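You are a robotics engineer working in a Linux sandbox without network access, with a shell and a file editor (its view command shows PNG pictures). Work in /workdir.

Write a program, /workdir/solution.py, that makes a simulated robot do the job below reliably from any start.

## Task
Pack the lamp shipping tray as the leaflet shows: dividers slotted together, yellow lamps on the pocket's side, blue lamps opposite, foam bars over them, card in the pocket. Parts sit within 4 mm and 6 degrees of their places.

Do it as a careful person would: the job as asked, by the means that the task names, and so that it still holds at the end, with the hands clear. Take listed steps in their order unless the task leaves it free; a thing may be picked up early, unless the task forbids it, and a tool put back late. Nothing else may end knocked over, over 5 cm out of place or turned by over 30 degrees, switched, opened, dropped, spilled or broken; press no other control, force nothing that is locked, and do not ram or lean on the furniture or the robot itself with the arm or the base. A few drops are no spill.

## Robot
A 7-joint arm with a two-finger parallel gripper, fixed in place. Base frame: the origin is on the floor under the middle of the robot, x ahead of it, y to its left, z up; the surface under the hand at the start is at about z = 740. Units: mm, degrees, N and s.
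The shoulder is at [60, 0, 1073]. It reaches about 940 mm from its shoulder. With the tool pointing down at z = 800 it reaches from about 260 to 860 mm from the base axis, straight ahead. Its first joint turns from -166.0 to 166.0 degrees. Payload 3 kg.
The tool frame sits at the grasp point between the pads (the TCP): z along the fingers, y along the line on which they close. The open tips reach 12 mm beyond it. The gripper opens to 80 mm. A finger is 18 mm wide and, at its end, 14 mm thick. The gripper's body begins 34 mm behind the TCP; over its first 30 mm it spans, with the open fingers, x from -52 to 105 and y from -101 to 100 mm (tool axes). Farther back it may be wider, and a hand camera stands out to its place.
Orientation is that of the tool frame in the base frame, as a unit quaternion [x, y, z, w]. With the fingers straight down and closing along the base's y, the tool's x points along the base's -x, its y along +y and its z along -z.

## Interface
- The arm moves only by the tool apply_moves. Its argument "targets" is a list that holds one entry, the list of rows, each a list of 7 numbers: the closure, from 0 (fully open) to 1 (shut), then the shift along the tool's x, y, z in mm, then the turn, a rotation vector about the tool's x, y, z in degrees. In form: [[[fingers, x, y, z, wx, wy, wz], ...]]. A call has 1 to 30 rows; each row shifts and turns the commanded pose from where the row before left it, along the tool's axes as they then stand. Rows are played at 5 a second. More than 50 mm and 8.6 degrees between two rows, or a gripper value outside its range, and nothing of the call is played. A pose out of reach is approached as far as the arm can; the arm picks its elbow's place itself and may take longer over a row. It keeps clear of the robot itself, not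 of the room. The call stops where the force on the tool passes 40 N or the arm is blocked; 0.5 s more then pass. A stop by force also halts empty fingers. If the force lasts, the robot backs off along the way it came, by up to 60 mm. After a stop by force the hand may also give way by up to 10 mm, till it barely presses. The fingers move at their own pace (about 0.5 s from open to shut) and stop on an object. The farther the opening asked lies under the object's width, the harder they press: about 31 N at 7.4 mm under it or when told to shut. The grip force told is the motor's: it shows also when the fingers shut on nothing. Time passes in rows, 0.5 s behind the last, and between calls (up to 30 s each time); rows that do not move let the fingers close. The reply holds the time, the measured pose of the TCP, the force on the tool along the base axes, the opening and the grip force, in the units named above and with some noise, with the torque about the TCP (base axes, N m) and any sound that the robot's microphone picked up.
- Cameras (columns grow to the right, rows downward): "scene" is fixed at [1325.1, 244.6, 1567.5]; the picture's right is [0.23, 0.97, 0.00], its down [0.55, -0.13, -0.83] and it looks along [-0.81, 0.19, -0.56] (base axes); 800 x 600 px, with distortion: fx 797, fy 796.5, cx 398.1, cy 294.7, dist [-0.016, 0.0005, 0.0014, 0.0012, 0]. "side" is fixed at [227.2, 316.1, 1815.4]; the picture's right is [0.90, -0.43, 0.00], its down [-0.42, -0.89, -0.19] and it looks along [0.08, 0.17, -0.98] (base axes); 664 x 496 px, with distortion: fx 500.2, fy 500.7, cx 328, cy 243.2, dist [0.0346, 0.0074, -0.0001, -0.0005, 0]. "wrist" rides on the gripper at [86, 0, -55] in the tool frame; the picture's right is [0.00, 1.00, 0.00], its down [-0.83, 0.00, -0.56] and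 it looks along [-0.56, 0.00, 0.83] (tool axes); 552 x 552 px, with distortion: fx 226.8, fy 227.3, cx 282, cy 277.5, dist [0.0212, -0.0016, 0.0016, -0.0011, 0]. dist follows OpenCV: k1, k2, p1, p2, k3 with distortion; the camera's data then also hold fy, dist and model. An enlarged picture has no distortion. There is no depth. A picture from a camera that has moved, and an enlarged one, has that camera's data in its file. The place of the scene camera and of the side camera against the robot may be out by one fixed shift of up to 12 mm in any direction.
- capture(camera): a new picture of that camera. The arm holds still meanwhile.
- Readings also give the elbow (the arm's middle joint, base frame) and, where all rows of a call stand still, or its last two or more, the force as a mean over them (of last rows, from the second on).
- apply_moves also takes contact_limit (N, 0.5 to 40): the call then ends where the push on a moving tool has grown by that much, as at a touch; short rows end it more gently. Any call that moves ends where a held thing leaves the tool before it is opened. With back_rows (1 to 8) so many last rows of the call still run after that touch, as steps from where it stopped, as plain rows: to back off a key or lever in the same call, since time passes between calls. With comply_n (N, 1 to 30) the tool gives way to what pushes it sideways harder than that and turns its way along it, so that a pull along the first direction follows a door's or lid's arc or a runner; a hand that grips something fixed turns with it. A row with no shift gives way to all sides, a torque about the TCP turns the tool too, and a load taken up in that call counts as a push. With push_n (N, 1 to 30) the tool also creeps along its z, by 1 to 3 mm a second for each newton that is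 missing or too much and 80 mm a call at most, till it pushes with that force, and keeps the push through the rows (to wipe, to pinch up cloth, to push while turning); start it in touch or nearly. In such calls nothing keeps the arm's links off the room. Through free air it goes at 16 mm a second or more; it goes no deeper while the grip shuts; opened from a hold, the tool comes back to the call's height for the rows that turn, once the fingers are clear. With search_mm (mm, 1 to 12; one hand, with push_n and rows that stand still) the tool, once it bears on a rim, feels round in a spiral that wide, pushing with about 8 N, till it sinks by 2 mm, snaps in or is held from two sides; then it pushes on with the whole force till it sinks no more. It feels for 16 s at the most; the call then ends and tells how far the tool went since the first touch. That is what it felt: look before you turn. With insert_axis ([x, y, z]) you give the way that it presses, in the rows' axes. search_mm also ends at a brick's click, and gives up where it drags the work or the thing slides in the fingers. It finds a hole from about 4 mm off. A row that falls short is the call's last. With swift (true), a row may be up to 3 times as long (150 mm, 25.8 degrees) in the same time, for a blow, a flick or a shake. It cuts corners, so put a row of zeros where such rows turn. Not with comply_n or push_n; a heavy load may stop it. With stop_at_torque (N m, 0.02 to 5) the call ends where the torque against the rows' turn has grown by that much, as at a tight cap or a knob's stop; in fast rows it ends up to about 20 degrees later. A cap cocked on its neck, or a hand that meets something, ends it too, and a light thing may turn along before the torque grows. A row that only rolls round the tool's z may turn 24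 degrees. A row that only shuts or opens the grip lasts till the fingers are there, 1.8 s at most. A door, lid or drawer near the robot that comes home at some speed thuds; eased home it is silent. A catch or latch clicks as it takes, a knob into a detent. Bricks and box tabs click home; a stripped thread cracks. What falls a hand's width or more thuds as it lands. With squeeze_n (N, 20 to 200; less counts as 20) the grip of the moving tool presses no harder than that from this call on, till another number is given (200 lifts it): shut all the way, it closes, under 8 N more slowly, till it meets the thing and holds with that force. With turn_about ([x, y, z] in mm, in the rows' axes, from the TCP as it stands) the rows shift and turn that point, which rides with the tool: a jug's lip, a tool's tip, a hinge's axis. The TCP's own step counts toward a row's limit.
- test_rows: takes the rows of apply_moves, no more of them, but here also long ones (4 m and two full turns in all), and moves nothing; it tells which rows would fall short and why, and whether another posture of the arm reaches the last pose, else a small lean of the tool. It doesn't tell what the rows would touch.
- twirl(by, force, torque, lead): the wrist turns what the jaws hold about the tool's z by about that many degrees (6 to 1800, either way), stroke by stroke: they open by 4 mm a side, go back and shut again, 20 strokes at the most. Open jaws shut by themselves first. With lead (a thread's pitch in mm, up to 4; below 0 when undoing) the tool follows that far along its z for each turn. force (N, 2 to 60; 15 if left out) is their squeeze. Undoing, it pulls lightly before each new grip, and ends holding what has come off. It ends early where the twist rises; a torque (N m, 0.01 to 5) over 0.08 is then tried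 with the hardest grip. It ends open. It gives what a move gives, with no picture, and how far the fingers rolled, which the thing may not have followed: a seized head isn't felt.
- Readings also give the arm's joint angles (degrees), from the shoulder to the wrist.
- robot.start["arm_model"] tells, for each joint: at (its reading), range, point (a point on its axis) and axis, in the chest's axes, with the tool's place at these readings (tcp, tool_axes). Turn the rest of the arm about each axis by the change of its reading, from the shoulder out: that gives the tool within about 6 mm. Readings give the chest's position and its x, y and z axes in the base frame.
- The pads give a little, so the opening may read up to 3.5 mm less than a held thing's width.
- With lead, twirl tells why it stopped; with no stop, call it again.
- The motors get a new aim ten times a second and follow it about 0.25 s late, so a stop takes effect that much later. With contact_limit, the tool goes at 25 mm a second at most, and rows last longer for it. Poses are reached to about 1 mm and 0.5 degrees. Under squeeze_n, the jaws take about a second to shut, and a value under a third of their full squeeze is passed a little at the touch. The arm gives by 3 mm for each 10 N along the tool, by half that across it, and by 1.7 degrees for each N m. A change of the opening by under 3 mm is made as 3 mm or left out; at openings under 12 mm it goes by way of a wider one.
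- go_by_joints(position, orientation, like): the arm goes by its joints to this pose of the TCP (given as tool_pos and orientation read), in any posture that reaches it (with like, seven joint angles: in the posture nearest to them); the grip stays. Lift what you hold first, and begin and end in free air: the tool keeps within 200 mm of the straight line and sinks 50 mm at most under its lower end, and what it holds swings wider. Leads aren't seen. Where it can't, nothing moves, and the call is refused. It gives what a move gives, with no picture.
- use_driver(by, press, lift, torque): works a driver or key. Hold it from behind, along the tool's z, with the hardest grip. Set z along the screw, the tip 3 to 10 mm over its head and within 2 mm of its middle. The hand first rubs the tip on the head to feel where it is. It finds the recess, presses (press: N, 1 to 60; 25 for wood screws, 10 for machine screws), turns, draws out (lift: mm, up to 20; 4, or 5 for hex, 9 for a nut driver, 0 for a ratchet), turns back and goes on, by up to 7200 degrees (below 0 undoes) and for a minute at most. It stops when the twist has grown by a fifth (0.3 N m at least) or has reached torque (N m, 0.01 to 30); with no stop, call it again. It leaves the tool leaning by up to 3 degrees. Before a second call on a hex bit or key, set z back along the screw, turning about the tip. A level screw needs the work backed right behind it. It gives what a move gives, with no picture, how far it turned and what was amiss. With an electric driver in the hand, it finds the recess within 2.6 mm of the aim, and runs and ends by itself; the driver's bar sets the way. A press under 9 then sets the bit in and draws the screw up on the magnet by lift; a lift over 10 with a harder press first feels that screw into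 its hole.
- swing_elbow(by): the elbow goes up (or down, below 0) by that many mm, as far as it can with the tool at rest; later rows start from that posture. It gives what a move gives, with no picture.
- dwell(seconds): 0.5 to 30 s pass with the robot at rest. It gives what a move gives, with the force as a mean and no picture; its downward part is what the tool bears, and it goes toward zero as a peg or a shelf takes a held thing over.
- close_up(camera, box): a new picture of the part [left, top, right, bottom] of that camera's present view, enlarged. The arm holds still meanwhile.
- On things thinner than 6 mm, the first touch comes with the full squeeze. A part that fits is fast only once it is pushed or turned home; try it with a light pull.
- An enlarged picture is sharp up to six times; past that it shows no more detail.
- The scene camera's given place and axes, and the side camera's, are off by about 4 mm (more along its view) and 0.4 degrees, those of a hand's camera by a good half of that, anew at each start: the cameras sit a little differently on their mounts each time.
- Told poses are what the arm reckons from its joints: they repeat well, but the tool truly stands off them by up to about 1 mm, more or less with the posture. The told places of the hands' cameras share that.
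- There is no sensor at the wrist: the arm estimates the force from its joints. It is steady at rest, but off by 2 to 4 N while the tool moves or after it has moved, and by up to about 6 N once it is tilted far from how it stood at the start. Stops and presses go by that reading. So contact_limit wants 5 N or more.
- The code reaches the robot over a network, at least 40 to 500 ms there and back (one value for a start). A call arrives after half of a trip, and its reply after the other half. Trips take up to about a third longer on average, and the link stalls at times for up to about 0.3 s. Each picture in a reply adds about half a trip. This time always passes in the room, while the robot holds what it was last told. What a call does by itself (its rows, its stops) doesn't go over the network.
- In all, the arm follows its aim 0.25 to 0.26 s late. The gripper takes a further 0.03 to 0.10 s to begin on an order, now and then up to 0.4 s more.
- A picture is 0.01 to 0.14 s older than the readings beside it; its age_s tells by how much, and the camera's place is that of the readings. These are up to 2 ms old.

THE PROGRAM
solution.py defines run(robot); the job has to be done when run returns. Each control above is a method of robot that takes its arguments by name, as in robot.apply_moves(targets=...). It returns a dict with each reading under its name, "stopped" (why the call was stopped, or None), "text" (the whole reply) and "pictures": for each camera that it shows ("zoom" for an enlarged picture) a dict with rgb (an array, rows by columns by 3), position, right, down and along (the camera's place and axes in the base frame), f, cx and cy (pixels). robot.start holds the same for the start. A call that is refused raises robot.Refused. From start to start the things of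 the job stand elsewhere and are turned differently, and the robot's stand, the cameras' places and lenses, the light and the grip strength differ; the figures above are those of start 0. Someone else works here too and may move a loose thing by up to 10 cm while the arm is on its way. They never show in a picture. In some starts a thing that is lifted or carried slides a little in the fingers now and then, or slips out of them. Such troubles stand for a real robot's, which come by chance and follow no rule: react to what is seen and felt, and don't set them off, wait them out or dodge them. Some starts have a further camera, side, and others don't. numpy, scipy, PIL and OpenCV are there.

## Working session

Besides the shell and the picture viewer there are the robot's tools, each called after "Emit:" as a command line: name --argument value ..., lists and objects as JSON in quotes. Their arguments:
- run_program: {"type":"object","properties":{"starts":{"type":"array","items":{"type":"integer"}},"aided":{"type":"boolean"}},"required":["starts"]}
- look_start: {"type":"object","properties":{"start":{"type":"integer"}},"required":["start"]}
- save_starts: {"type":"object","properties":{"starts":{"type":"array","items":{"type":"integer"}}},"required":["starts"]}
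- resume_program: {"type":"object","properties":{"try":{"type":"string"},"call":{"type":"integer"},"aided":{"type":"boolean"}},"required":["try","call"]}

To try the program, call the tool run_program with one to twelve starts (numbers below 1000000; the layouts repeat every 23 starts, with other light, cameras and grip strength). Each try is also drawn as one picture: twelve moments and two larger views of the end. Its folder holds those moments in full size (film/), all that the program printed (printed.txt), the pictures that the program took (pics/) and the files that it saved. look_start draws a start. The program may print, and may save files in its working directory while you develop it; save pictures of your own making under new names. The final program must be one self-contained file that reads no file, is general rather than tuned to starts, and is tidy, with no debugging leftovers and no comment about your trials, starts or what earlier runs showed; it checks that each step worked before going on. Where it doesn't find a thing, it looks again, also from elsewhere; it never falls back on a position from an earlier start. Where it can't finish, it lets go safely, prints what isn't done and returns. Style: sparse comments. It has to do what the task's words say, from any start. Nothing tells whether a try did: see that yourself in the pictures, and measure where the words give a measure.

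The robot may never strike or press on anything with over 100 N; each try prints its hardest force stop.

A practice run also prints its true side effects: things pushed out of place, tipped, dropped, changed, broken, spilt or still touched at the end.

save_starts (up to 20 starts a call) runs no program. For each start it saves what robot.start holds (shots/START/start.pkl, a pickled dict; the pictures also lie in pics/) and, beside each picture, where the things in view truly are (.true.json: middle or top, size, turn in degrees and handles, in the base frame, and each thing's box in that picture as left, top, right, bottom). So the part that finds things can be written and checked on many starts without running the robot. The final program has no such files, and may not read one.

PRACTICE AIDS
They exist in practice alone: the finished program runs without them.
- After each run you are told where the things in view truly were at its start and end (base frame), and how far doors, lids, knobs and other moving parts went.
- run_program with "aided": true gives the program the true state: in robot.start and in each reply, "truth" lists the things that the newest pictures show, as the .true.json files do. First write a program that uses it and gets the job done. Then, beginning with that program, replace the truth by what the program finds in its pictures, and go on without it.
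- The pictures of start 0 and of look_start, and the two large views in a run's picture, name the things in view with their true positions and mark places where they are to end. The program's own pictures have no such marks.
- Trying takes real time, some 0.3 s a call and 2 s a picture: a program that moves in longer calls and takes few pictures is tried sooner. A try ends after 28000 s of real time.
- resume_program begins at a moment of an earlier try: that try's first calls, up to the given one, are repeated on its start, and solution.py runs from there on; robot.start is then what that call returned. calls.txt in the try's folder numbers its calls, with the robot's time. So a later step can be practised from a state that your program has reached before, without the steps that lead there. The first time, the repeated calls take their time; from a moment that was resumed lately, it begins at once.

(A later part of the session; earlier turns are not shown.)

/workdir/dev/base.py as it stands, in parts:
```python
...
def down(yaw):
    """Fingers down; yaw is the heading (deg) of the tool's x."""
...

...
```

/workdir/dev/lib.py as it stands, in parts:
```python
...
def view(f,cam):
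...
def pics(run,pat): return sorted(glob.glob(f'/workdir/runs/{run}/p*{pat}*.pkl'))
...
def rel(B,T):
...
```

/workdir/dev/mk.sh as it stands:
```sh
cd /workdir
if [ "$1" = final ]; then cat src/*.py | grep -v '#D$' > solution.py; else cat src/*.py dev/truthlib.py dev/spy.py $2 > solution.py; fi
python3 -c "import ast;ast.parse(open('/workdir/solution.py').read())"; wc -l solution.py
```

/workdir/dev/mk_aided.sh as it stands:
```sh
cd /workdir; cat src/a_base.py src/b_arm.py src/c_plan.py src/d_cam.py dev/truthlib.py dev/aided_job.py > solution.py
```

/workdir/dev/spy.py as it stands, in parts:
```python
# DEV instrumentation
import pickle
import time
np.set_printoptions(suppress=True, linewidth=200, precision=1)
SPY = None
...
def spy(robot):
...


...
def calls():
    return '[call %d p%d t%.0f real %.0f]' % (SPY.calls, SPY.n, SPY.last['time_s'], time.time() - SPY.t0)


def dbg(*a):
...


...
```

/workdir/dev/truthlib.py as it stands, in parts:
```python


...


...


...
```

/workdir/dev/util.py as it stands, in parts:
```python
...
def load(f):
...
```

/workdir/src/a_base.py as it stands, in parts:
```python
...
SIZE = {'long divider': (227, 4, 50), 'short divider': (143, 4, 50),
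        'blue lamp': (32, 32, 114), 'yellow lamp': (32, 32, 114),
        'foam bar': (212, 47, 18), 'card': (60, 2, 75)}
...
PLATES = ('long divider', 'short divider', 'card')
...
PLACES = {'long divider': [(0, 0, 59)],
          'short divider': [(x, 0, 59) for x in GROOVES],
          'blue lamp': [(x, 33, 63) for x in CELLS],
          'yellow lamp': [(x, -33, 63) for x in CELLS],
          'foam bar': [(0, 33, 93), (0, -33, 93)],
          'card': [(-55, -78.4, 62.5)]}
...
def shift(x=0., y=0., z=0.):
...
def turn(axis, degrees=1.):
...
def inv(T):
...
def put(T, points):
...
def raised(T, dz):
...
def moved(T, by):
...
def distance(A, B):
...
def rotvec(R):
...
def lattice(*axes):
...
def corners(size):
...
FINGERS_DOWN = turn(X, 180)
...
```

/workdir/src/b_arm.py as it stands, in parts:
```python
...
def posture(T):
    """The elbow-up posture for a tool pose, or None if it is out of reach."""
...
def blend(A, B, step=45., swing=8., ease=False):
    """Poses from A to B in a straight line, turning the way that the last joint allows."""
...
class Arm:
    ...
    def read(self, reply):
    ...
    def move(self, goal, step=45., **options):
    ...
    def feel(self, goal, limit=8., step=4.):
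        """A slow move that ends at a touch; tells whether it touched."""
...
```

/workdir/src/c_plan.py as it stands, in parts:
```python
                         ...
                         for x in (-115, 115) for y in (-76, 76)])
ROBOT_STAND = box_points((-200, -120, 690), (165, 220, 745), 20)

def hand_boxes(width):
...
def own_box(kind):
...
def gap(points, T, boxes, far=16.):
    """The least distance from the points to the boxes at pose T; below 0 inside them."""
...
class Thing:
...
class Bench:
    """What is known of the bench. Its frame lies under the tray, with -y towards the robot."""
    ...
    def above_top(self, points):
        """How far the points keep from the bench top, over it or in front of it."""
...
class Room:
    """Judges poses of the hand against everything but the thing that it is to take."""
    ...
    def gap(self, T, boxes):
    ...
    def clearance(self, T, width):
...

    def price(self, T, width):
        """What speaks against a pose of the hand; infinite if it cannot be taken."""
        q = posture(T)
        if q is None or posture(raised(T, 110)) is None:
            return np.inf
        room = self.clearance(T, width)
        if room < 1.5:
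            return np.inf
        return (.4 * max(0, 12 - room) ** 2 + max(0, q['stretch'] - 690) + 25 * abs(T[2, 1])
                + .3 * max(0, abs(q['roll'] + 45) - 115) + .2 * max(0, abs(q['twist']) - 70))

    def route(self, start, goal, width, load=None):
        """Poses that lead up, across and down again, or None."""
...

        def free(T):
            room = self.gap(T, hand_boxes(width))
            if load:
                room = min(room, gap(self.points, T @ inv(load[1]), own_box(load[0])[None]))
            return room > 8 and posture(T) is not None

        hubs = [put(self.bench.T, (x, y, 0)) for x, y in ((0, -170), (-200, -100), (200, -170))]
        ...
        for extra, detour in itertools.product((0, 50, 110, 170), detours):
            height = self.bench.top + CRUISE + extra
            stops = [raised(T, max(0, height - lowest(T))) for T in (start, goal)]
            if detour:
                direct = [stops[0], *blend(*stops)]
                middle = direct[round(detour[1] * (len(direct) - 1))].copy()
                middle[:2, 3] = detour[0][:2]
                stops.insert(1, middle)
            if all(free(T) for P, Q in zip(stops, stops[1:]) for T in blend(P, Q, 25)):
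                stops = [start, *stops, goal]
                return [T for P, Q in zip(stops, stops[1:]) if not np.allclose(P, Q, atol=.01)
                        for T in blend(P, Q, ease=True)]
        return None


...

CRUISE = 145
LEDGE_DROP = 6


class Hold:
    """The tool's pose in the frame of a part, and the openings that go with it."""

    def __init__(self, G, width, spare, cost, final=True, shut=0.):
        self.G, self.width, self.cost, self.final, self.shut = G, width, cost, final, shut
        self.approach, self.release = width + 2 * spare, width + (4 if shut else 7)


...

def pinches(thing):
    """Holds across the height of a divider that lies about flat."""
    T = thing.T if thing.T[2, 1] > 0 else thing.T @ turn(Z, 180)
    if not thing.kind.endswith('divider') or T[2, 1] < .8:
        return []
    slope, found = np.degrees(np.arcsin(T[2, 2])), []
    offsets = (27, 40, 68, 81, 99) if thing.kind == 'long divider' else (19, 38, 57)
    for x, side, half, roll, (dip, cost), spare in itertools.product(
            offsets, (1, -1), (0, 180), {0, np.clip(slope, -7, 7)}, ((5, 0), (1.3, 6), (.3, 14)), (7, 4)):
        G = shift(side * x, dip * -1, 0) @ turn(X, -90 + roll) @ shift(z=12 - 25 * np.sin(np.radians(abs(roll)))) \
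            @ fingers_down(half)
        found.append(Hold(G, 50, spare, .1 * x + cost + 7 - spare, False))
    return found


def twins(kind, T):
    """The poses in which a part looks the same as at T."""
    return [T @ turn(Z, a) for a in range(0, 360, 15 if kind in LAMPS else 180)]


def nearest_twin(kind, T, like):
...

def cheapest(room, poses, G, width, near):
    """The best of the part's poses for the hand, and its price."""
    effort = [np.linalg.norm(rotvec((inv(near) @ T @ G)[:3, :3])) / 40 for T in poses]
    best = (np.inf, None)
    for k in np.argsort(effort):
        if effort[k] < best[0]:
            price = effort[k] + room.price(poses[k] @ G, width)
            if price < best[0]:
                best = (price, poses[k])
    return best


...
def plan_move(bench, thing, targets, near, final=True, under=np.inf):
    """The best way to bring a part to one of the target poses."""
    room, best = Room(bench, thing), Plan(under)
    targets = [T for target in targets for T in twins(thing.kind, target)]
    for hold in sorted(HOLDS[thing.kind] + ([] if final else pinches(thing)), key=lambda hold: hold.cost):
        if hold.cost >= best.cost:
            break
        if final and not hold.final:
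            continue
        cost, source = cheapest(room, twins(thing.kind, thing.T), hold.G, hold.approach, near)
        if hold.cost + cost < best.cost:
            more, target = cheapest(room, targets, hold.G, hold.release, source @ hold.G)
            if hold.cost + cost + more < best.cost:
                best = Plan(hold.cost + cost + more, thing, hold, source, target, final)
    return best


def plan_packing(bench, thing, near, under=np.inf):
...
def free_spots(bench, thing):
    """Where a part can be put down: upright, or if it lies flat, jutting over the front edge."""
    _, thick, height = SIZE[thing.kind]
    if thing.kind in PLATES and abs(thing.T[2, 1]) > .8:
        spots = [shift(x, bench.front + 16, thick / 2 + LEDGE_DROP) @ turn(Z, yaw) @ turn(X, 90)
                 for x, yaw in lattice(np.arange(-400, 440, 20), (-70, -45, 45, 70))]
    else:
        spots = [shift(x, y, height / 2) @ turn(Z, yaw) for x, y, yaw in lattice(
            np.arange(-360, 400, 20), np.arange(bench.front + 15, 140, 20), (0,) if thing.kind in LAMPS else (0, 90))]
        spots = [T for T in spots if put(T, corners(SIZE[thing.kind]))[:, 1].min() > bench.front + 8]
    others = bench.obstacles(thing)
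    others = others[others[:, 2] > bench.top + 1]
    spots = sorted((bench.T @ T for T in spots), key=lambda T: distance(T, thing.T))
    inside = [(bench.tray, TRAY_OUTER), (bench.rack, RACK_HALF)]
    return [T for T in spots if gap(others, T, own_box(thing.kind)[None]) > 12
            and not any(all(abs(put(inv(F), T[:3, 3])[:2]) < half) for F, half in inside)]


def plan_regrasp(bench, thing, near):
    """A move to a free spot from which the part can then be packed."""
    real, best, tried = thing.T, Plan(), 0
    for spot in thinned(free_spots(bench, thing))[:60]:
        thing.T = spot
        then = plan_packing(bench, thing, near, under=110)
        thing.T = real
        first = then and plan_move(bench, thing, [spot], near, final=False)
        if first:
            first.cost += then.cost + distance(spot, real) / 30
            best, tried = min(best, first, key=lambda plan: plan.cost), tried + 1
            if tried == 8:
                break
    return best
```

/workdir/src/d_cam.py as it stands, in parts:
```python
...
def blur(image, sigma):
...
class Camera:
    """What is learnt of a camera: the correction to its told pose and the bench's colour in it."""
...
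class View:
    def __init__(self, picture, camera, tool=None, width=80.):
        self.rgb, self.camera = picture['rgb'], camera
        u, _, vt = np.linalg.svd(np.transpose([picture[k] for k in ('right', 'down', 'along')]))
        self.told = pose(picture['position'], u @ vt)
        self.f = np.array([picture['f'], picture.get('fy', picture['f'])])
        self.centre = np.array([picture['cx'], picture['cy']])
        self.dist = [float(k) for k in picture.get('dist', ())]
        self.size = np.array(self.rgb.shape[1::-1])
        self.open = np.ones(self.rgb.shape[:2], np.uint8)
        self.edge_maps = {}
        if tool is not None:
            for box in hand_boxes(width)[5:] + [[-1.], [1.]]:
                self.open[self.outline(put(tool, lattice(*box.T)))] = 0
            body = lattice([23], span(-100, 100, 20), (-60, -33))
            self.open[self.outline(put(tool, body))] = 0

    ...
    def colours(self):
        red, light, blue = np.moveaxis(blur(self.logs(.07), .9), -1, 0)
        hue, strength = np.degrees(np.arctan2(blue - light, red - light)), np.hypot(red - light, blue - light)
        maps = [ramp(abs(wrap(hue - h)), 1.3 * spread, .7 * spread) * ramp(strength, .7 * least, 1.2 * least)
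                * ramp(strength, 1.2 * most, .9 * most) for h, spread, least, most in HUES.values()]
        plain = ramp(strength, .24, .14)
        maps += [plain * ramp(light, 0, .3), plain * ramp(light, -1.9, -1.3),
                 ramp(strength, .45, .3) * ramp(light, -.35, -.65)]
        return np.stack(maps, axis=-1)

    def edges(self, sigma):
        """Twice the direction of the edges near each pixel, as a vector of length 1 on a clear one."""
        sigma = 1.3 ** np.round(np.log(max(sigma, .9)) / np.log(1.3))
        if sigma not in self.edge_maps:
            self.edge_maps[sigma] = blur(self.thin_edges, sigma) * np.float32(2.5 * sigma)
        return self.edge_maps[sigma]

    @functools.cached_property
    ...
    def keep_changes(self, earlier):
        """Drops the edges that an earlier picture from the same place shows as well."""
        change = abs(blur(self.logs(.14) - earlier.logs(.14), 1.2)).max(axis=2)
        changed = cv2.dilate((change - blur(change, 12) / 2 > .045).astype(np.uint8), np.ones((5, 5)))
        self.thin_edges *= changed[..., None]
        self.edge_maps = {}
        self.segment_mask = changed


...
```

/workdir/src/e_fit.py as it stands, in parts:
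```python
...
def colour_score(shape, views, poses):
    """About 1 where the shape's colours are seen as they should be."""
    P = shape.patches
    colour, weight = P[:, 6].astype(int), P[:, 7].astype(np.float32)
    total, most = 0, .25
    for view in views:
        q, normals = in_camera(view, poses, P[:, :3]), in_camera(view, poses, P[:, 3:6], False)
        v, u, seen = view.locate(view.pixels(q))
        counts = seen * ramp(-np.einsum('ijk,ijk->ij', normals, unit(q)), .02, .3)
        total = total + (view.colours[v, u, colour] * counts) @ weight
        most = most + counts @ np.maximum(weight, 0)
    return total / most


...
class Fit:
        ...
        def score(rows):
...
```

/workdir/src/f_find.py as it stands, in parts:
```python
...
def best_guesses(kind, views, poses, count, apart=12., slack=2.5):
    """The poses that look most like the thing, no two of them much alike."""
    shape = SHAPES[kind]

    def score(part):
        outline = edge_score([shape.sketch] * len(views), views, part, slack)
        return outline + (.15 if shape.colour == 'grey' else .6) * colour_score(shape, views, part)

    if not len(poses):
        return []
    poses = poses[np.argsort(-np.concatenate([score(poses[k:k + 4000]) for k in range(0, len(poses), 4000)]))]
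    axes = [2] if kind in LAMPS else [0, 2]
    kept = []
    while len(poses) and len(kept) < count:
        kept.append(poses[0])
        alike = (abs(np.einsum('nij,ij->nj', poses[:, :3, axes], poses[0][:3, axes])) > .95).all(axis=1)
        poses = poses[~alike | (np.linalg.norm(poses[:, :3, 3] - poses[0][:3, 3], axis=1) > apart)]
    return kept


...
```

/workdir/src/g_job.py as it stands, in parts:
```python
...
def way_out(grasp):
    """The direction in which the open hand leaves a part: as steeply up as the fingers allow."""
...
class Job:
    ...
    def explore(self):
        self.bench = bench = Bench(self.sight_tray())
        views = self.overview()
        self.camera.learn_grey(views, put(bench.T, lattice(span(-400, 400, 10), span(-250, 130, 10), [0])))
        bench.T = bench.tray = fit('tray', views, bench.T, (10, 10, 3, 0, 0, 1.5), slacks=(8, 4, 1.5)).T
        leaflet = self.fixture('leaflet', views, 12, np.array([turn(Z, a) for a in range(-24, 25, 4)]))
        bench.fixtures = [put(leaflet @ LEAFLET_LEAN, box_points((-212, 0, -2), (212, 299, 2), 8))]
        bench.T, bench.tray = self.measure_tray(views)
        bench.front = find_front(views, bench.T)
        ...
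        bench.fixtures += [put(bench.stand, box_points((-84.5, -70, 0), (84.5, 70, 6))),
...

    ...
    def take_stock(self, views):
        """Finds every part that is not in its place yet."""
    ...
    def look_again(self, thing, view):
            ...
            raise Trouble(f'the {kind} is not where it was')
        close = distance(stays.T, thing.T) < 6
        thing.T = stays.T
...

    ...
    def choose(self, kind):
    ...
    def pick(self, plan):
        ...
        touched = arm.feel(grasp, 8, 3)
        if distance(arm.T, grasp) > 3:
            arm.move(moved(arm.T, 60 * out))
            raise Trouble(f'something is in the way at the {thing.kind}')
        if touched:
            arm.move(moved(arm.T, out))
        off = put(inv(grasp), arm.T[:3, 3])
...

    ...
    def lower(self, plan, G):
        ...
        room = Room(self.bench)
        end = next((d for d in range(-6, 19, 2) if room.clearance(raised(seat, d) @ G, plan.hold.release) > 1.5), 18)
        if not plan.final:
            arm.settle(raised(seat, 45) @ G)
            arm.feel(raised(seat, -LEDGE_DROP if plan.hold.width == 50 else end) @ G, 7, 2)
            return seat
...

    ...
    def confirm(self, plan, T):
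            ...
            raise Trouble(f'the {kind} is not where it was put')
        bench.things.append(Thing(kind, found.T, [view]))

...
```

```bash
cd /workdir; free -m; cat /sys/fs/cgroup/memory.max /sys/fs/cgroup/memory.peak /sys/fs/cgroup/memory.events 2>/dev/null; dmesg 2>/dev/null | tail -5; for s in 5 7 8 9 10 14; do echo == $s; ls runs/012_start$s | wc -l; grep -v "^       " runs/012_start$s/printed.txt | tail -2 | cut -c1-170; done; df -h /workdir | tail -1; du -sh runs; ps aux --sort=-rss | head -5 | cut -c1-150
```

```text
               total        used        free      shared  buff/cache   available
Mem:            3984         353        3392          13         461        3631
Swap:              0           0           0
== 5
57
   look e0.66 c0.42 shift [ 0.3 -0.4  0. ] err[-0.  -0.1 -1.1] tilt 0/0
   gripped 31.2 40.5 off [-0.7  0.3 -0.4]  [ 89.  42.  -2.  92.   2.  45. -49.]
== 7
53
   rests e0.52 c0.39 [ 0.4 -1.3  0.  -0.1  0. ] err[ 1.1 -0.2  0.5] tilt 0/0 true err[1.4 1.1 0.5] tilt 0/0
yellow lamp packs cost 46 G [ 0.  0. 38.] [-0. 15.  0.] from [-342.  -21.   57.  -30.    0.] to [ 81. -33.  63. -30.   0.] [call 255 p48 t549 real 984]
== 8
52
   in hand e0.73 -> 0.79 [-0.9  0.  -0.8  0.   0.7] was err[-0.4  0.7  0.5] tilt 0/0 now err[-1.2  0.2 -0.3] tilt 1/0
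   down (0, 0) aim -4 touched height -0.6 [-1.6 -0.9  1. ] 30.5
== 9
60
   in hand e0.61 -> 0.75 [-1.1  0.  -0.4  0.   0.6] was err[0.3 0.7 0.6] tilt 0/0 now err[-0.4  1.4  0.2] tilt 0/0
   down (0, 0) aim -2  height -0.6 [-0.7 -0.1  7.7] 31.2
== 10
30
   look e0.72 c0.42 shift [0.  0.1 0. ] err[ 0.4  0.1 -0. ] tilt 0/0
   gripped 30.9 21.6 off [-0.3 -0.1  1.5]  [ 56.  14.  12. 143.  -7.  23.  28.]
== 14
29
   rests e0.50 c0.38 [-0.1 -0.   0.  -0.2  0. ] err[-0.   0.9  0.2] tilt 0/0 true err[0.  0.7 0.2] tilt 0/0
blue lamp packs cost 38 G [ 0.  0. 38.] [-0.  0.  0.] from [-378. -168.   57.  -90.    0.] to [-81.  33.  63. -90.   0.] [call 128 p24 t243 real 231]
/dev/vda        252G  2.9G   79G   4% /
1.3G	runs
USER       PID %CPU %MEM    VSZ   RSS TTY      STAT START   TIME COMMAND
root         1  0.5  0.3  65668 13404 ?        S<Ll 12:34   0:45 /process_api --firecracker-init --addr 0.0.0.0:2024 --max-ws-buffer-size 32768 --bloc
agent    27539  0.0  0.1   7112  4228 ?        R    15:02   0:00 ps aux --sort=-rss
agent      445  0.0  0.0   6188  3712 ?        Ss   12:34   0:00 bash /dev/fd/3
```

```bash
cd /workdir; python3 - <<'E'
s=open('src/d_cam.py').read()
s=s.replace("""        self.edge_maps = {}
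        if tool""","""        if tool""")
s=s.replace("""        return np.stack(maps, axis=-1)

    def edges""","""        return np.stack(maps, axis=-1, dtype=np.float16)

    def edges""")
s=s.replace("""        sigma = 1.3 ** np.round(np.log(max(sigma, .9)) / np.log(1.3))
        if sigma not in self.edge_maps:
            self.edge_maps[sigma] = blur(self.thin_edges, sigma) * np.float32(2.5 * sigma)
        return self.edge_maps[sigma]
""","""        return self.blurred_edges(1.3 ** round(np.log(max(sigma, .9)) / np.log(1.3)))

    @functools.lru_cache(maxsize=24)
    def blurred_edges(self, sigma):
        return blur(self.thin_edges, sigma) * np.float32(2.5 * sigma)
""")
s=s.replace("""        self.edge_maps = {}
        self.segment_mask""","""        self.segment_mask""")
open('src/d_cam.py','w').write(s)
s=open('src/e_fit.py').read()
s=s.replace("(view.colours[v, u, colour] * counts) @ weight","(counts * view.colours[v, u, colour]) @ weight")
open('src/e_fit.py','w').write(s)
s=open('src/f_find.py').read()
s=s.replace("score(poses[k:k + 4000]) for k in range(0, len(poses), 4000)","score(poses[k:k + 1000]) for k in range(0, len(poses), 1000)")
open('src/f_find.py','w').write(s)
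s=open('src/g_job.py').read()
s=s.replace("bench.things.append(Thing(kind, found.T, [view]))","bench.things.append(Thing(kind, found.T, [] if plan.final else [view]))")
open('src/g_job.py','w').write(s)
s=open('dev/spy.py').read()
s=s.replace("""real %.0f]' % (SPY.calls, SPY.n, SPY.last['time_s'], time.time() - SPY.t0)""","""real %.0f cpu %.0f %dMB]' % (SPY.calls, SPY.n, SPY.last['time_s'], time.time() - SPY.t0, time.process_time(), resource.getrusage(0).ru_maxrss / 1e3)""").replace("import pickle\n","import pickle\nimport resource\n")
open('dev/spy.py','w').write(s)
E
cat > dev/off.py <<'E'
# offline job on a recorded run
from lib import *
import resource
class Fake: pass
def restore(run,state='state012.pkl'):
    d=pickle.load(open(f'/workdir/runs/{run}/{state}','rb'))
    b=Bench(d['T']); b.tray,b.stand,b.rack,b.fixtures,b.clutter,b.front=[d[k] for k in('tray','stand','rack','fixtures','clutter','front')]
    b.things=[Thing(k,T) for k,T in d['things']]
    j=Job.__new__(Job); j.bench=b; j.camera=Camera(); j.camera.mount=d['mount']; j.camera.grey=d['grey']; j.arm=Fake(); j.arm.T=d['tool']; j.held=None
    j.first_views=[view(f,j.camera) for f in pics(run,'wide')[:7]]
    return j
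def report(j):
    for t in j.bench.things: dbg('  stock',t.kind,rel(j.bench.T,t.T).round())
def mem(): return resource.getrusage(0).ru_maxrss//1000
import lib; lib.report=report
E
cat > dev/p1.py <<'E'
from off import *
import cProfile,pstats
j=restore('012_start11'); j.bench.things=[]
print(mem())
pr=cProfile.Profile(); pr.enable()
j.take_stock(j.first_views); print(mem())
for k in PLACES: t=time.time(); j.choose(k); print(k,time.time()-t)
pr.disable(); print(mem())
pstats.Stats(pr).sort_stats('cumtime').print_stats(22)
E
cd dev; python3 p1.py | cut -c1-150 | grep -v '^$'
```

```text
112
285
long divider 0.031632423400878906
short divider 0.32636499404907227
blue lamp 0.05657815933227539
yellow lamp 0.06380701065063477
foam bar 0.020036697387695312
card 0.009388923645019531
285
         4087664 function calls (4087383 primitive calls) in 17.596 seconds
   Ordered by: cumulative time
   List reduced from 351 to 22 due to restriction <22>
   ncalls  tottime  percall  cumtime  percall filename:lineno(function)
        1    0.000    0.000   17.089   17.089 /workdir/src/g_job.py:129(take_stock)
        6    0.000    0.000    8.655    1.442 /workdir/src/g_job.py:124(enlist)
        6    0.001    0.000    8.617    1.436 /workdir/src/f_find.py:198(candidates)
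       39    0.000    0.000    8.581    0.220 /workdir/src/f_find.py:169(refine)
       56    0.005    0.000    8.572    0.153 /workdir/src/e_fit.py:256(fit)
      885    1.189    0.001    8.243    0.009 /workdir/src/e_fit.py:190(colour_score)
        6    0.020    0.003    7.812    1.302 /workdir/src/f_find.py:25(best_guesses)
      102    0.002    0.000    7.783    0.076 /workdir/src/f_find.py:29(score)
      168    0.073    0.000    7.579    0.045 /workdir/src/e_fit.py:230(climb)
     1089    0.025    0.000    7.292    0.007 /workdir/src/e_fit.py:265(score)
     1248    0.650    0.001    6.846    0.005 /workdir/src/e_fit.py:204(edge_score)
       39    0.000    0.000    4.300    0.110 /workdir/src/f_find.py:171(level_fit)
    14561    3.385    0.000    3.796    0.000 /workdir/src/d_cam.py:57(pixels)
    85864    2.644    0.000    2.644    0.000 {method 'reduce' of 'numpy.ufunc' objects}
    17924    1.889    0.000    2.395    0.000 /workdir/src/e_fit.py:184(in_camera)
     9291    1.449    0.000    2.371    0.000 /workdir/src/d_cam.py:72(locate)
    30265    0.422    0.000    2.138    0.000 /workdir/src/a_base.py:66(unit)
    44287    0.017    0.000    0.879    0.000 {method 'clip' of 'numpy.ndarray' objects}
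```

```bash
cd /workdir; for s in 5 9; do echo == $s; grep -v "^       " runs/012_start$s/printed.txt | grep -v "stock.*\(lamp\|bar\)" | grep -B2 -A12 "stop@" | cut -c1-170; done; for s in 7 8 10 14; do echo == $s;  grep -v "^       " runs/012_start$s/printed.txt | grep -E "stock.*tilt ([1-9][0-9]*/|[0-9]*/[1-9])|missing" | cut -c1-150; done
```

```text
== 5
   look e0.55 c0.33 shift [1.1 0.4 0. ] err[ 0.2  0.  -1.1] tilt 0/0
   gripped 3.1 41.5 off [-0.6 -0.5 -0. ]  [ 33.  23.   1. 138.  -1.  19. -10.]
   stop@115: stopped in row 4: the held thing left the tool; the commanded pose is  [-1.   0.5 -0.1]
Looking again: stopped in row 4: the held thing left the tool; the commanded pose is now the measured one
[call 115 p23 t192 real 180]
  stock long divider [-1.  0. 59.  0.  0.] err[-0.5 -0.5 -1.1] tilt 0/0
  stock short divider [-55.   0.  59. -90.   0.] err[-0.1 -1.  -1.1] tilt 0/0
  stock short divider [ -1.   0.  59. -90.   0.] err[-0.5 -0.2 -1.1] tilt 0/0
  stock short divider [212. -52.  31.  90.   0.] err[-0.1 -1.9 -1.1] tilt 0/0
  stock card [179. -50.  44.  91.   0.] err[ 0.3 -0.6 -0.6] tilt 0/0
  missing {} front -274.5 [call 151 p30 t230 real 232]
short divider packs cost 34 G [44.  0. 22.] [-0.  0.  0.] from [212. -52.  31. -90.   0.] to [ 54.   0.  59. -90.   0.] [call 151 p30 t230 real 232]
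   look e0.51 c0.36 shift [0.8 0.1 0. ] err[-0.1 -1.2 -1.1] tilt 0/0
   look e0.55 c0.31 shift [0.3 0.2 0. ] err[-0.3 -0.9 -1.1] tilt 0/0
   gripped 3.1 41.0 off [ 0.4 -0.4 -0.5]  [ 40.  22.  -5. 138.   5.  19. -14.]
== 9
   look e0.53 c0.34 shift [-0.   0.2  0. ] err[ 0.  -0.   0.6] tilt 0/0
   gripped 3.6 30.2 off [-0.5 -0.4 -0.1]  [ 11.  48.   1.  90.  -2.  42. -32.]
   stop@54: stopped in row 7: the held thing left the tool; the commanded pose is  [-1.3  1.3  0.7]
   sound@54: ['heard: thud']
Looking again: stopped in row 7: the held thing left the tool; the commanded pose is now the measured one
[call 54 p14 t97 real 133]
  stock long divider [350. -93.  25.  91.   0.] err[-0.   0.2  0.6] tilt 0/0
  stock short divider [278. -50.  31.  90.   0.] err[ 0.5 -0.1  0.6] tilt 0/0
  stock short divider [245. -50.  31.  90.   0.] err[-0.1 -0.3  0.6] tilt 0/0
  stock short divider [212. -50.  31.  90.   0.] err[0.2 0.7 0.6] tilt 0/0
  stock card [180. -50.  44.  91.   0.] err[ 0.9 -0.   1.1] tilt 0/0
  missing {} front -274.5 [call 89 p21 t136 real 164]
long divider packs cost 5 G [ 0.  0. 22.] [-0.  0.  0.] from [350. -93.  25. -89.   0.] to [ 0.  0. 59. -0.  0.] [call 89 p21 t136 real 164]
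   look e0.60 c0.35 shift [-0.1  0.4  0. ] err[-0.5  0.   0.6] tilt 0/0
   look e0.53 c0.31 shift [0.1 0.  0. ] err[-0.5  0.1  0.6] tilt 0/0
--
   look e0.69 c0.42 shift [0.2 0.4 0. ] err[-1.   0.8  0.6] tilt 0/0
   gripped 30.4 30.6 off [-0.2 -0.   0.5]  [ 55.  19.  16. 135. -12.  28.  36.]
   stop@226: stopped in row 5: the held thing left the tool; the commanded pose is  [-2.5  0.2  0.2]
Looking again: stopped in row 5: the held thing left the tool; the commanded pose is now the measured one
[call 226 p43 t405 real 916]
  stock long divider [ 0.  1. 59. -0.  0.] err[-0.9  0.3  0.6] tilt 0/0
  stock short divider [-54.  -1.  59. -90.   0.] err[-1.1 -0.1  0.6] tilt 0/0
  stock short divider [ -0.   1.  59. -90.   0.] err[-1.1  0.1  0.6] tilt 0/0
  stock short divider [ 53.  -0.  59. -90.   0.] err[-1.2  0.1  0.6] tilt 0/0
  stock card [179. -50.  44.  90.   0.] err[ 0.  -0.2  1.1] tilt 0/0
  missing {} front -274.5 [call 260 p50 t447 real 961]
blue lamp packs cost 39 G [ 0.  0. 38.] [-0.  0.  0.] from [-340.  -61.   57.  -90.    0.] to [ 81.  33.  63. -45.   0.] [call 260 p50 t447 real 964]
   look e0.61 c0.35 shift [ 0.1 -0.3  0. ] err[0.2 0.7 0.6] tilt 0/0
   look e0.72 c0.45 shift [0.4 0.3 0. ] err[0.2 1.2 0.6] tilt 0/0
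   gripped 31.2 29.8 off [-0.4  0.1  0. ]  [64. 42.  9. 92. -9. 46. 32.]
== 7
  missing {} front -274.5 [call 45 p12 t70 real 122]
== 8
  stock yellow lamp [-219.  111.   32. -105.   63.] err[ 1.   0.8 -0.2] tilt 63/66
  missing {} front -274.5 [call 45 p12 t57 real 123]
== 10
  missing {} front -274.5 [call 44 p12 t53 real 121]
== 14
  missing {} front -274.5 [call 44 p12 t67 real 127]
```

```bash
cd /workdir; sed -n '52,55p' runs/012_start9/calls.txt | cut -c1-300; grep -l "left the tool" runs/*/printed.txt; ls runs/012_start9 | grep -v pkl; python3 - <<'E'
import sys; sys.path.insert(0,'dev')
from off import *
for run,f in (('012_start9','p014*'),('012_start9','p043*')):
    pass
E
grep -h "left the tool" runs/00[1-9]*/printed.txt | cut -c1-200 | head -20
```

```text
runs/007_start0/printed.txt
runs/009_start11/printed.txt
runs/009_start4/printed.txt
runs/009_start5/printed.txt
runs/009_start6/printed.txt
runs/011_start6/printed.txt
runs/012_start12/printed.txt
runs/012_start5/printed.txt
runs/012_start9/printed.txt
pics
printed.txt
solution.py
   stop@113: stopped in row 4: the held thing left the tool; the commanded pose is now the measured one [-0.8 -1.2  2.3]
   stop@261: stopped in row 2: the held thing left the tool; the commande [0.1 0.6 1. ]
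   stop@274: stopped in row 3: the held thing left the tool; the commande [-0.9 -0.1  0.9]
   stop@314: stopped in row 2: the held thing left the tool; the commande [-0.1  0.1  1.4]
   stop@328: stopped in row 2: the held thing left the tool; the commande [-0.8 -0.2  1.1]
   stop@329: stopped in row 3: the held thing left the tool; the commande [0.5 0.3 0.6]
   stop@63: stopped in row 11: the held thing left the tool; the command [ 0.2  0.4 -2.5]
   stop@247: stopped in row 2: the held thing left the tool; the commande [ 1.8 -1.6 -0.1]
   stop@271: stopped in row 2: the held thing left the tool; the commande [-0.6  1.5  0.1]
   stop@284: stopped in row 2: the held thing left the tool; the commande [-0.1  0.3 -0.6]
   stop@297: stopped in row 2: the held thing left the tool; the commande [-0.4  1.6 -0.5]
   stop@310: stopped in row 2: the held thing left the tool; the commande [-0.8  0.  -0.8]
   stop@323: stopped in row 2: the held thing left the tool; the commande [-0.3  0.7  0.2]
   stop@336: stopped in row 1: the held thing left the tool; the commande [-1.3  0.8  0.3]
   stop@242: stopped in row 2: the held thing left the tool; the commande [0.5 0.4 0.7]sed: can't read runs/012_start9/calls.txt: No such file or directory
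```

```bash
cd /workdir; python3 - <<'E'
s=open('src/c_plan.py').read()
s=s.replace('''    def price(self, T, width):
        """What speaks against a pose of the hand; infinite if it cannot be taken."""
        q = posture(T)
        if q is None or posture(raised(T, 110)) is None:
            return np.inf
        room = self.clearance(T, width)
''','''    def wrist_room(self, q):
        links = [q['wrist'] - back * q['forearm'] for back in (0, 90)]
        return min(min(gap(self.points, shift(*p), WRIST_BOX) for p in links), self.bench.above_top(links) - 65)

    def price(self, T, width):
        """What speaks against a pose of the hand; infinite if it cannot be taken."""
        q = posture(T)
        if q is None or posture(raised(T, 110)) is None:
            return np.inf
        room = min(self.clearance(T, width), self.wrist_room(q))
''')
s=s.replace('''ROBOT_STAND = box''','''WRIST_BOX = np.array([[[-50.] * 3, [50.] * 3]])
ROBOT_STAND = box''')
s=s.replace('''        def free(T):
            room = self.gap(T, hand_boxes(width))
            if load:
                room = min(room, gap(self.points, T @ inv(load[1]), own_box(load[0])[None]))
            return room > 8 and posture(T) is not None
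''','''        def free(poses):
            last = None
            for T in poses:
                q, room = posture(T), self.gap(T, hand_boxes(width))
                if load:
                    room = min(room, gap(self.points, T @ inv(load[1]), own_box(load[0])[None]))
                if room < 8 or q is None or self.wrist_room(q) < 0:
                    return False
                if last and max(abs(q[joint] - last[joint]) for joint in ('roll', 'twist')) > 35:
                    return False
                last = q
            return True
''')
s=s.replace("if all(free(T) for P, Q in zip(stops, stops[1:]) for T in blend(P, Q, 25)):","if free(T for P, Q in zip(stops, stops[1:]) for T in blend(P, Q, 25)):")
s=s.replace("CRUISE = 145\nLEDGE_DROP = 6\n","CRUISE = 145\n")
s=s.replace('''    """The tool's pose in the frame of a part, and the openings that go with it."""

    def __init__(self, G, width, spare, cost, final=True, shut=0.):
        self.G, self.width, self.cost, self.final, self.shut = G, width, cost, final, shut
''','''    """The tool's pose in a part's frame and the openings for it. Short: how much sooner the tips may touch down."""

    def __init__(self, G, width, spare, cost, final=True, shut=0., short=0.):
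        self.G, self.width, self.cost, self.final, self.shut, self.short = G, width, cost, final, shut, short
''')
a=s.index('def pinches'); b=s.index('def twins')
s=s[:a]+'''def lies_flat(thing):
    return thing.kind in PLATES and abs(thing.T[2, 1]) > .8


def pinches(thing):
    """Holds across the height of a divider that lies about flat, with the fingertips down on the bench."""
    if thing.kind == 'card' or not lies_flat(thing):
        return []
    slope = np.degrees(np.arcsin(thing.T[2, 2]))
    roll = slope - np.clip(.72 * slope, -6, 6)
    sin, cos = abs(np.sin(np.radians(roll))), np.cos(np.radians(roll))
    offsets = (0, 27, 40, 68, 81, 99) if thing.kind == 'long divider' else (0, 19, 38, 57)
    found = []
    for x, side, half, spare in itertools.product(offsets, (1, -1), (0, 180), (7, 4)):
        G = shift(side * x) @ turn(X, roll) @ shift(y=7.5 - 25 * sin) @ turn(X, 90) @ turn(Z, half)
        width = 50 * cos + 4 * sin
        found.append(Hold(G, width, spare, .15 * x + 7 - spare, False, width - 6, 7 + 40 * sin))
    return found


'''+s[b:]
s=s.replace('''def cheapest(room, poses, G, width, near):
    """The best of the part's poses for the hand, and its price."""
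    effort = [np.linalg.norm(rotvec((inv(near) @ T @ G)[:3, :3])) / 40 for T in poses]''','''def apart(kind, A, B):
    """How far a part's corners move between two poses."""
    points = corners(SIZE[kind])
    return float(np.linalg.norm(put(nearest_twin(kind, A, B), points) - put(B, points), axis=1).max())


def cheapest(room, poses, hold, width, near):
    """The best of the part's poses for the hand, and its price."""
    effort = [np.linalg.norm(rotvec((inv(near) @ T @ hold.G)[:3, :3])) / 40 for T in poses]''')
s=s.replace("room.price(poses[k] @ G, width)","room.price(raised(poses[k] @ hold.G, hold.short), width)")
s=s.replace("twins(thing.kind, thing.T), hold.G, hold.approach","twins(thing.kind, thing.T), hold, hold.approach").replace("cheapest(room, targets, hold.G, hold.release","cheapest(room, targets, hold, hold.release")
s=s.replace('''    if thing.kind in PLATES and abs(thing.T[2, 1]) > .8:
        spots = [shift(x, bench.front + 16, thick / 2 + LEDGE_DROP) @ turn(Z, yaw) @ turn(X, 90)
                 for x, yaw in lattice(np.arange(-400, 440, 20), (-70, -45, 45, 70))]''','''    if lies_flat(thing):
        spots = [shift(x, bench.front + 16, thick / 2) @ turn(Z, yaw) @ turn(X, 90)
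                 for x, yaw in lattice(np.arange(-400, 440, 20), (-70, -45, -25, 25, 45, 70))]''')
s=s.replace("then = plan_packing(bench, thing, near, under=110)","then = plan_packing(bench, thing, near, under=135 if lies_flat(thing) else 110)")
open('src/c_plan.py','w').write(s)

s=open('src/g_job.py').read()
s=s.replace("""        if distance(arm.T, grasp) > 3:
""","""        if distance(arm.T, grasp) > max(3, hold.short):
""").replace("""        if touched:
            arm.move(moved(arm.T, out))""","""        if touched and not hold.short:
            arm.move(moved(arm.T, out))""")
s=s.replace("""        end = next((d for d in range(-6, 19, 2) if room.clearance(raised(seat, d) @ G, plan.hold.release) > 1.5), 18)
""","""        end = next((d for d in range(-2 if kind == 'foam bar' else -6, 19, 2)
                    if room.clearance(raised(seat, d + plan.hold.short) @ G, plan.hold.release) > 1.5), 18)
""")
s=s.replace("arm.feel(raised(seat, -LEDGE_DROP if plan.hold.width == 50 else end) @ G, 7, 2)","arm.feel(raised(seat, end) @ G, 7, 2.5)")
s=s.replace("close = distance(stays.T, thing.T) < 6","close = apart(kind, stays.T, thing.T) < 8")
open('src/g_job.py','w').write(s)
E
cat > dev/p2.py <<'E'
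from off import *
j=restore('012_start11'); b=j.bench
import itertools
for name,T0 in (('flat',shift(350,-50,2)@turn(Z,90)@turn(X,90)),('tilt',shift(345,-50,5)@turn(Z,90)@turn(X,83)),('tilt2',shift(345,-50,5)@turn(Z,-90)@turn(X,97))):
  for run in ('012_start11','012_start12','011_start0','011_start4'):
    j=restore(run); b=j.bench; th=[t for t in b.things if t.kind=='long divider'][0]; th.T=b.T@T0
    t=time.time()
    try: p=j.choose('long divider')
    except Trouble as e: print(name,run,e,time.time()-t); continue
    print(name,run,'%.0f'%p.cost,p.final,p.hold.G[:3,3],rel(b.T,p.target).round(),'%.1fs'%(time.time()-t))
    room=Room(b,th); th.T=p.target; q=plan_packing(b,th,j.arm.T); Tg=q.source@q.hold.G; po=posture(Tg)
    r=Room(b); out=way_out(Tg)
    r1=r.route(raised(p.target@p.hold.G,60),moved(Tg,70*out),20); b.things.remove(th); r2=Room(b).route(raised(Tg,10),raised(q.target,62)@q.hold.G,4,('long divider',q.hold.G))
    print('    then %.0f'%q.cost,q.hold.G[:3,3],rotvec((q.hold.G@FINGERS_DOWN)[:3,:3]).round(),{k:round(po[k]) for k in('twist','roll','stretch')},r1 and len(r1),r2 and len(r2))
E
cd dev; python3 p2.py
```

```text
flat 012_start11 no long divider within reach 3.751924753189087
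flat 012_start12 no long divider within reach 4.1783225536346436
flat 011_start0 no long divider within reach 2.7091145515441895
flat 011_start4 no long divider within reach 3.170858860015869
tilt 012_start11 no long divider within reach 3.8684120178222656
tilt 012_start12 111 False [99.    6.64  0.23] [ 260. -259.    2.   25.   90.] 4.5s
    then 60 [40.  0. 22.] [-0.  0.  0.] {'twist': 90, 'roll': -108, 'stretch': 350} None None
tilt 011_start0 113 False [-99.     6.64   0.23] [ 380. -259.    2.  -25.   90.] 1.8s
    then 61 [-68.   0.  22.] [-0.  0.  0.] {'twist': 125, 'roll': -66, 'stretch': 641} 29 29
tilt 011_start4 96 False [-99.     6.64   0.23] [ 300. -258.    2.   70.   90.] 3.2s
    then 51 [68.  0. 22.] [-0.  0.  0.] {'twist': 49, 'roll': -70, 'stretch': 618} 29 35
tilt2 012_start11 no long divider within reach 8.787999153137207
tilt2 012_start12 109 False [99.    6.64 -0.23] [ 260. -259.    2.   25.   90.] 9.6s
    then 60 [40.  0. 22.] [-0.  0.  0.] {'twist': 90, 'roll': -108, 'stretch': 350} None None
tilt2 011_start0 108 False [99.    6.64 -0.23] [ 260. -259.    2.   25.   90.] 4.7s
    then 52 [68.  0. 22.] [-0.  0.  0.] {'twist': 78, 'roll': -68, 'stretch': 592} 43 29
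tilt2 011_start4 104 False [99.    6.64 -0.23] [ 260. -258.    2.   25.   90.] 6.2s
    then 57 [68.  0. 22.] [-0.  0.  0.] {'twist': 94, 'roll': -90, 'stretch': 443} 43 40
```

```bash
cd /workdir; sed -i 's/max(0, q\[.stretch.\] - 690) + 25/max(0, q['"'"'stretch'"'"'] - 690, (430 - q['"'"'stretch'"'"']) \/ 4) + 25/' src/c_plan.py; grep -n "690" src/c_plan.py; cat > dev/only1.py <<'E'


_undone = Job.undone
Job.undone = lambda self: [k for k in _undone(self) if k in ('long divider',)]
E
sh dev/mk.sh dev dev/only1.py
```

```text
31:ROBOT_STAND = box_points((-200, -120, 690), (165, 220, 745), 20)
146:        return (.4 * max(0, 12 - room) ** 2 + max(0, q['stretch'] - 690, (430 - q['stretch']) / 4) + 25 * abs(T[2, 1])
1767 solution.py
```

Emit:
run_program --starts '[1,3,13]' --aided true

```text
start 1: the program ran to its end; ended at 295 s after 189 calls; force stops 0; side effects: none; picture: runs/013_start1/film.png
truly, at the start (base frame, mm): long divider middle [676.0, 139.0, 742.0], turned 48.0 degrees; short divider middle [567.0, 239.0, 771.0], turned 45.0 degrees; short divider middle [590.0, 216.0, 771.0], turned 45.0 degrees; short divider middle [614.0, 192.0, 771.0], turned 45.0 degrees; green batch card middle [544.0, 262.0, 783.0], turned 45.0 degrees; yellow stick lamp middle [55.0, 514.0, 797.0], turned 37.0 degrees; yellow stick lamp middle [254.0, 701.0, 797.0], turned -21.0 degrees; yellow stick lamp middle [426.0, 641.0, 797.0], turned 53.0 degrees; yellow stick lamp middle [137.0, 603.0, 797.0], turned -20.0 degrees; pink foam bar middle [304.0, 278.0, 749.0], turned -37.0 degrees; blue stick lamp middle [479.0, 730.0, 797.0], turned -118.0 degrees; blue stick lamp middle [179.0, 380.0, 797.0], turned 91.0 degrees; blue stick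 lamp middle [250.0, 600.0, 805.0], turned -45.0 degrees; blue stick lamp middle [205.0, 668.0, 797.0], turned 107.0 degrees; pink foam bar middle [360.0, 332.0, 749.0], turned -45.0 degrees; lamp shipping tray middle [450.0, 422.0, 775.0], turned -45.0 degrees
truly, at the end (base frame, mm): long divider middle [676.0, 139.0, 742.0], turned 48.0 degrees; short divider middle [567.0, 239.0, 771.0], turned 45.0 degrees; short divider middle [590.0, 216.0, 771.0], turned 45.0 degrees; short divider middle [614.0, 192.0, 771.0], turned 45.0 degrees; green batch card middle [544.0, 262.0, 783.0], turned 45.0 degrees; yellow stick lamp middle [55.0, 514.0, 797.0], turned 37.0 degrees; yellow stick lamp middle [254.0, 701.0, 797.0], turned -21.0 degrees; yellow stick lamp middle [426.0, 641.0, 797.0], turned 53.0 degrees; yellow stick lamp middle [137.0, 603.0, 797.0], turned -20.0 degrees; pink foam bar middle [304.0, 278.0, 749.0], turned -37.0 degrees; blue stick lamp middle [479.0, 730.0, 797.0], turned -118.0 degrees; blue stick lamp middle [179.0, 380.0, 797.0], turned 91.0 degrees; blue stick lamp middle [250.0, 600.0, 805.0], turned -45.0 degrees; blue stick lamp middle [205.0, 668.0, 797.0], turned 107.0 degrees; pink foam bar middle [360.0, 332.0, 749.0], turned -45.0 degrees; leaflet middle [709.0, 525.0, 873.0], turned -31.0 degrees

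start 3: the program ran to its end; ended at 166 s after 91 calls; force stops 0; side effects: none; picture: runs/013_start3/film.png
truly, at the start (base frame, mm): long divider middle [684.0, -276.0, 745.0], turned 3.0 degrees; short divider middle [670.0, -132.0, 771.0], turned 0.0 degrees; short divider middle [670.0, -165.0, 771.0], turned 0.0 degrees; short divider middle [670.0, -198.0, 771.0], turned 0.0 degrees; green batch card middle [670.0, -99.0, 783.0], turned 0.0 degrees; yellow stick lamp middle [475.0, 272.0, 797.0], turned 30.0 degrees; yellow stick lamp middle [856.0, 385.0, 797.0], turned 119.0 degrees; yellow stick lamp middle [600.0, 439.0, 797.0], turned 57.0 degrees; yellow stick lamp middle [875.0, 256.0, 797.0], turned -144.0 degrees; pink foam bar middle [518.0, -144.0, 749.0], turned 87.0 degrees; blue stick lamp middle [577.0, 348.0, 805.0], turned -90.0 degrees; blue stick lamp middle [504.0, 411.0, 797.0], turned 144.0 degrees; blue stick lamp middle [497.0, 348.0, 797.0], turned -28.0 degrees; blue stick lamp middle [661.0, 435.0, 797.0], turned 48.0 degrees; pink foam bar middle [538.0, 125.0, 749.0], turned 110.0 degrees; remote middle [535.0, -327.0, 748.0], turned -93.0 degrees
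truly, at the end (base frame, mm): long divider middle [720.0, 80.0, 799.0], turned 90.0 degrees; short divider middle [670.0, -132.0, 771.0], turned 0.0 degrees; short divider middle [670.0, -165.0, 771.0], turned 0.0 degrees; short divider middle [670.0, -198.0, 771.0], turned 0.0 degrees; green batch card middle [670.0, -99.0, 783.0], turned 0.0 degrees; yellow stick lamp middle [475.0, 272.0, 797.0], turned 30.0 degrees; yellow stick lamp middle [856.0, 385.0, 797.0], turned 119.0 degrees; yellow stick lamp middle [600.0, 439.0, 797.0], turned 57.0 degrees; yellow stick lamp middle [875.0, 256.0, 797.0], turned -144.0 degrees; pink foam bar middle [518.0, -144.0, 749.0], turned 87.0 degrees; blue stick lamp middle [577.0, 348.0, 805.0], turned -90.0 degrees; blue stick lamp middle [504.0, 411.0, 797.0], turned 144.0 degrees; blue stick lamp middle [497.0, 348.0, 797.0], turned -28.0 degrees; blue stick lamp middle [661.0, 435.0, 797.0], turned 48.0 degrees; pink foam bar middle [538.0, 125.0, 749.0], turned 110.0 degrees; lamp shipping tray middle [716.0, 80.0, 775.0], turned -90.0 degrees

start 13: the program ran to its end; ended at 141 s after 81 calls; force stops 0; side effects: none; picture: runs/013_start13/film.png
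truly, at the start (base frame, mm): long divider middle [681.0, 149.0, 754.0], turned 53.0 degrees; short divider middle [567.0, 239.0, 771.0], turned 45.0 degrees; short divider middle [590.0, 216.0, 771.0], turned 45.0 degrees; short divider middle [614.0, 192.0, 771.0], turned 45.0 degrees; green batch card middle [544.0, 262.0, 783.0], turned 45.0 degrees; yellow stick lamp middle [71.0, 478.0, 797.0], turned 115.0 degrees; yellow stick lamp middle [401.0, 731.0, 797.0], turned 48.0 degrees; yellow stick lamp middle [200.0, 645.0, 797.0], turned 26.0 degrees; yellow stick lamp middle [366.0, 773.0, 797.0], turned -150.0 degrees; pink foam bar middle [343.0, 207.0, 749.0], turned 123.0 degrees; blue stick lamp middle [137.0, 612.0, 797.0], turned 39.0 degrees; blue stick lamp middle [246.0, 330.0, 797.0], turned -144.0 degrees; blue stick lamp middle [166.0, 398.0, 797.0], turned 103.0 degrees; blue stick lamp middle [105.0, 541.0, 797.0], turned 130.0 degrees; pink foam bar middle [336.0, 347.0, 749.0], turned -40.0 degrees; lamp shipping tray middle [450.0, 422.0, 775.0], turned -45.0 degrees
truly, at the end (base frame, mm): long divider middle [452.0, 425.0, 799.0], turned -45.0 degrees; short divider middle [567.0, 239.0, 771.0], turned 45.0 degrees; short divider middle [590.0, 216.0, 771.0], turned 45.0 degrees; short divider middle [614.0, 192.0, 771.0], turned 45.0 degrees; green batch card middle [544.0, 262.0, 783.0], turned 45.0 degrees; yellow stick lamp middle [71.0, 478.0, 797.0], turned 115.0 degrees; yellow stick lamp middle [401.0, 731.0, 797.0], turned 48.0 degrees; yellow stick lamp middle [200.0, 645.0, 797.0], turned 26.0 degrees; yellow stick lamp middle [366.0, 773.0, 797.0], turned -150.0 degrees; pink foam bar middle [343.0, 207.0, 749.0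], turned 123.0 degrees; blue stick lamp middle [137.0, 612.0, 797.0], turned 39.0 degrees; blue stick lamp middle [246.0, 330.0, 797.0], turned -144.0 degrees; blue stick lamp middle [166.0, 398.0, 797.0], turned 103.0 degrees; blue stick lamp middle [105.0, 541.0, 797.0], turned 130.0 degrees; pink foam bar middle [336.0, 347.0, 749.0], turned -40.0 degrees; lamp shipping tray middle [450.0, 422.0, 775.0], turned -45.0 degrees
```

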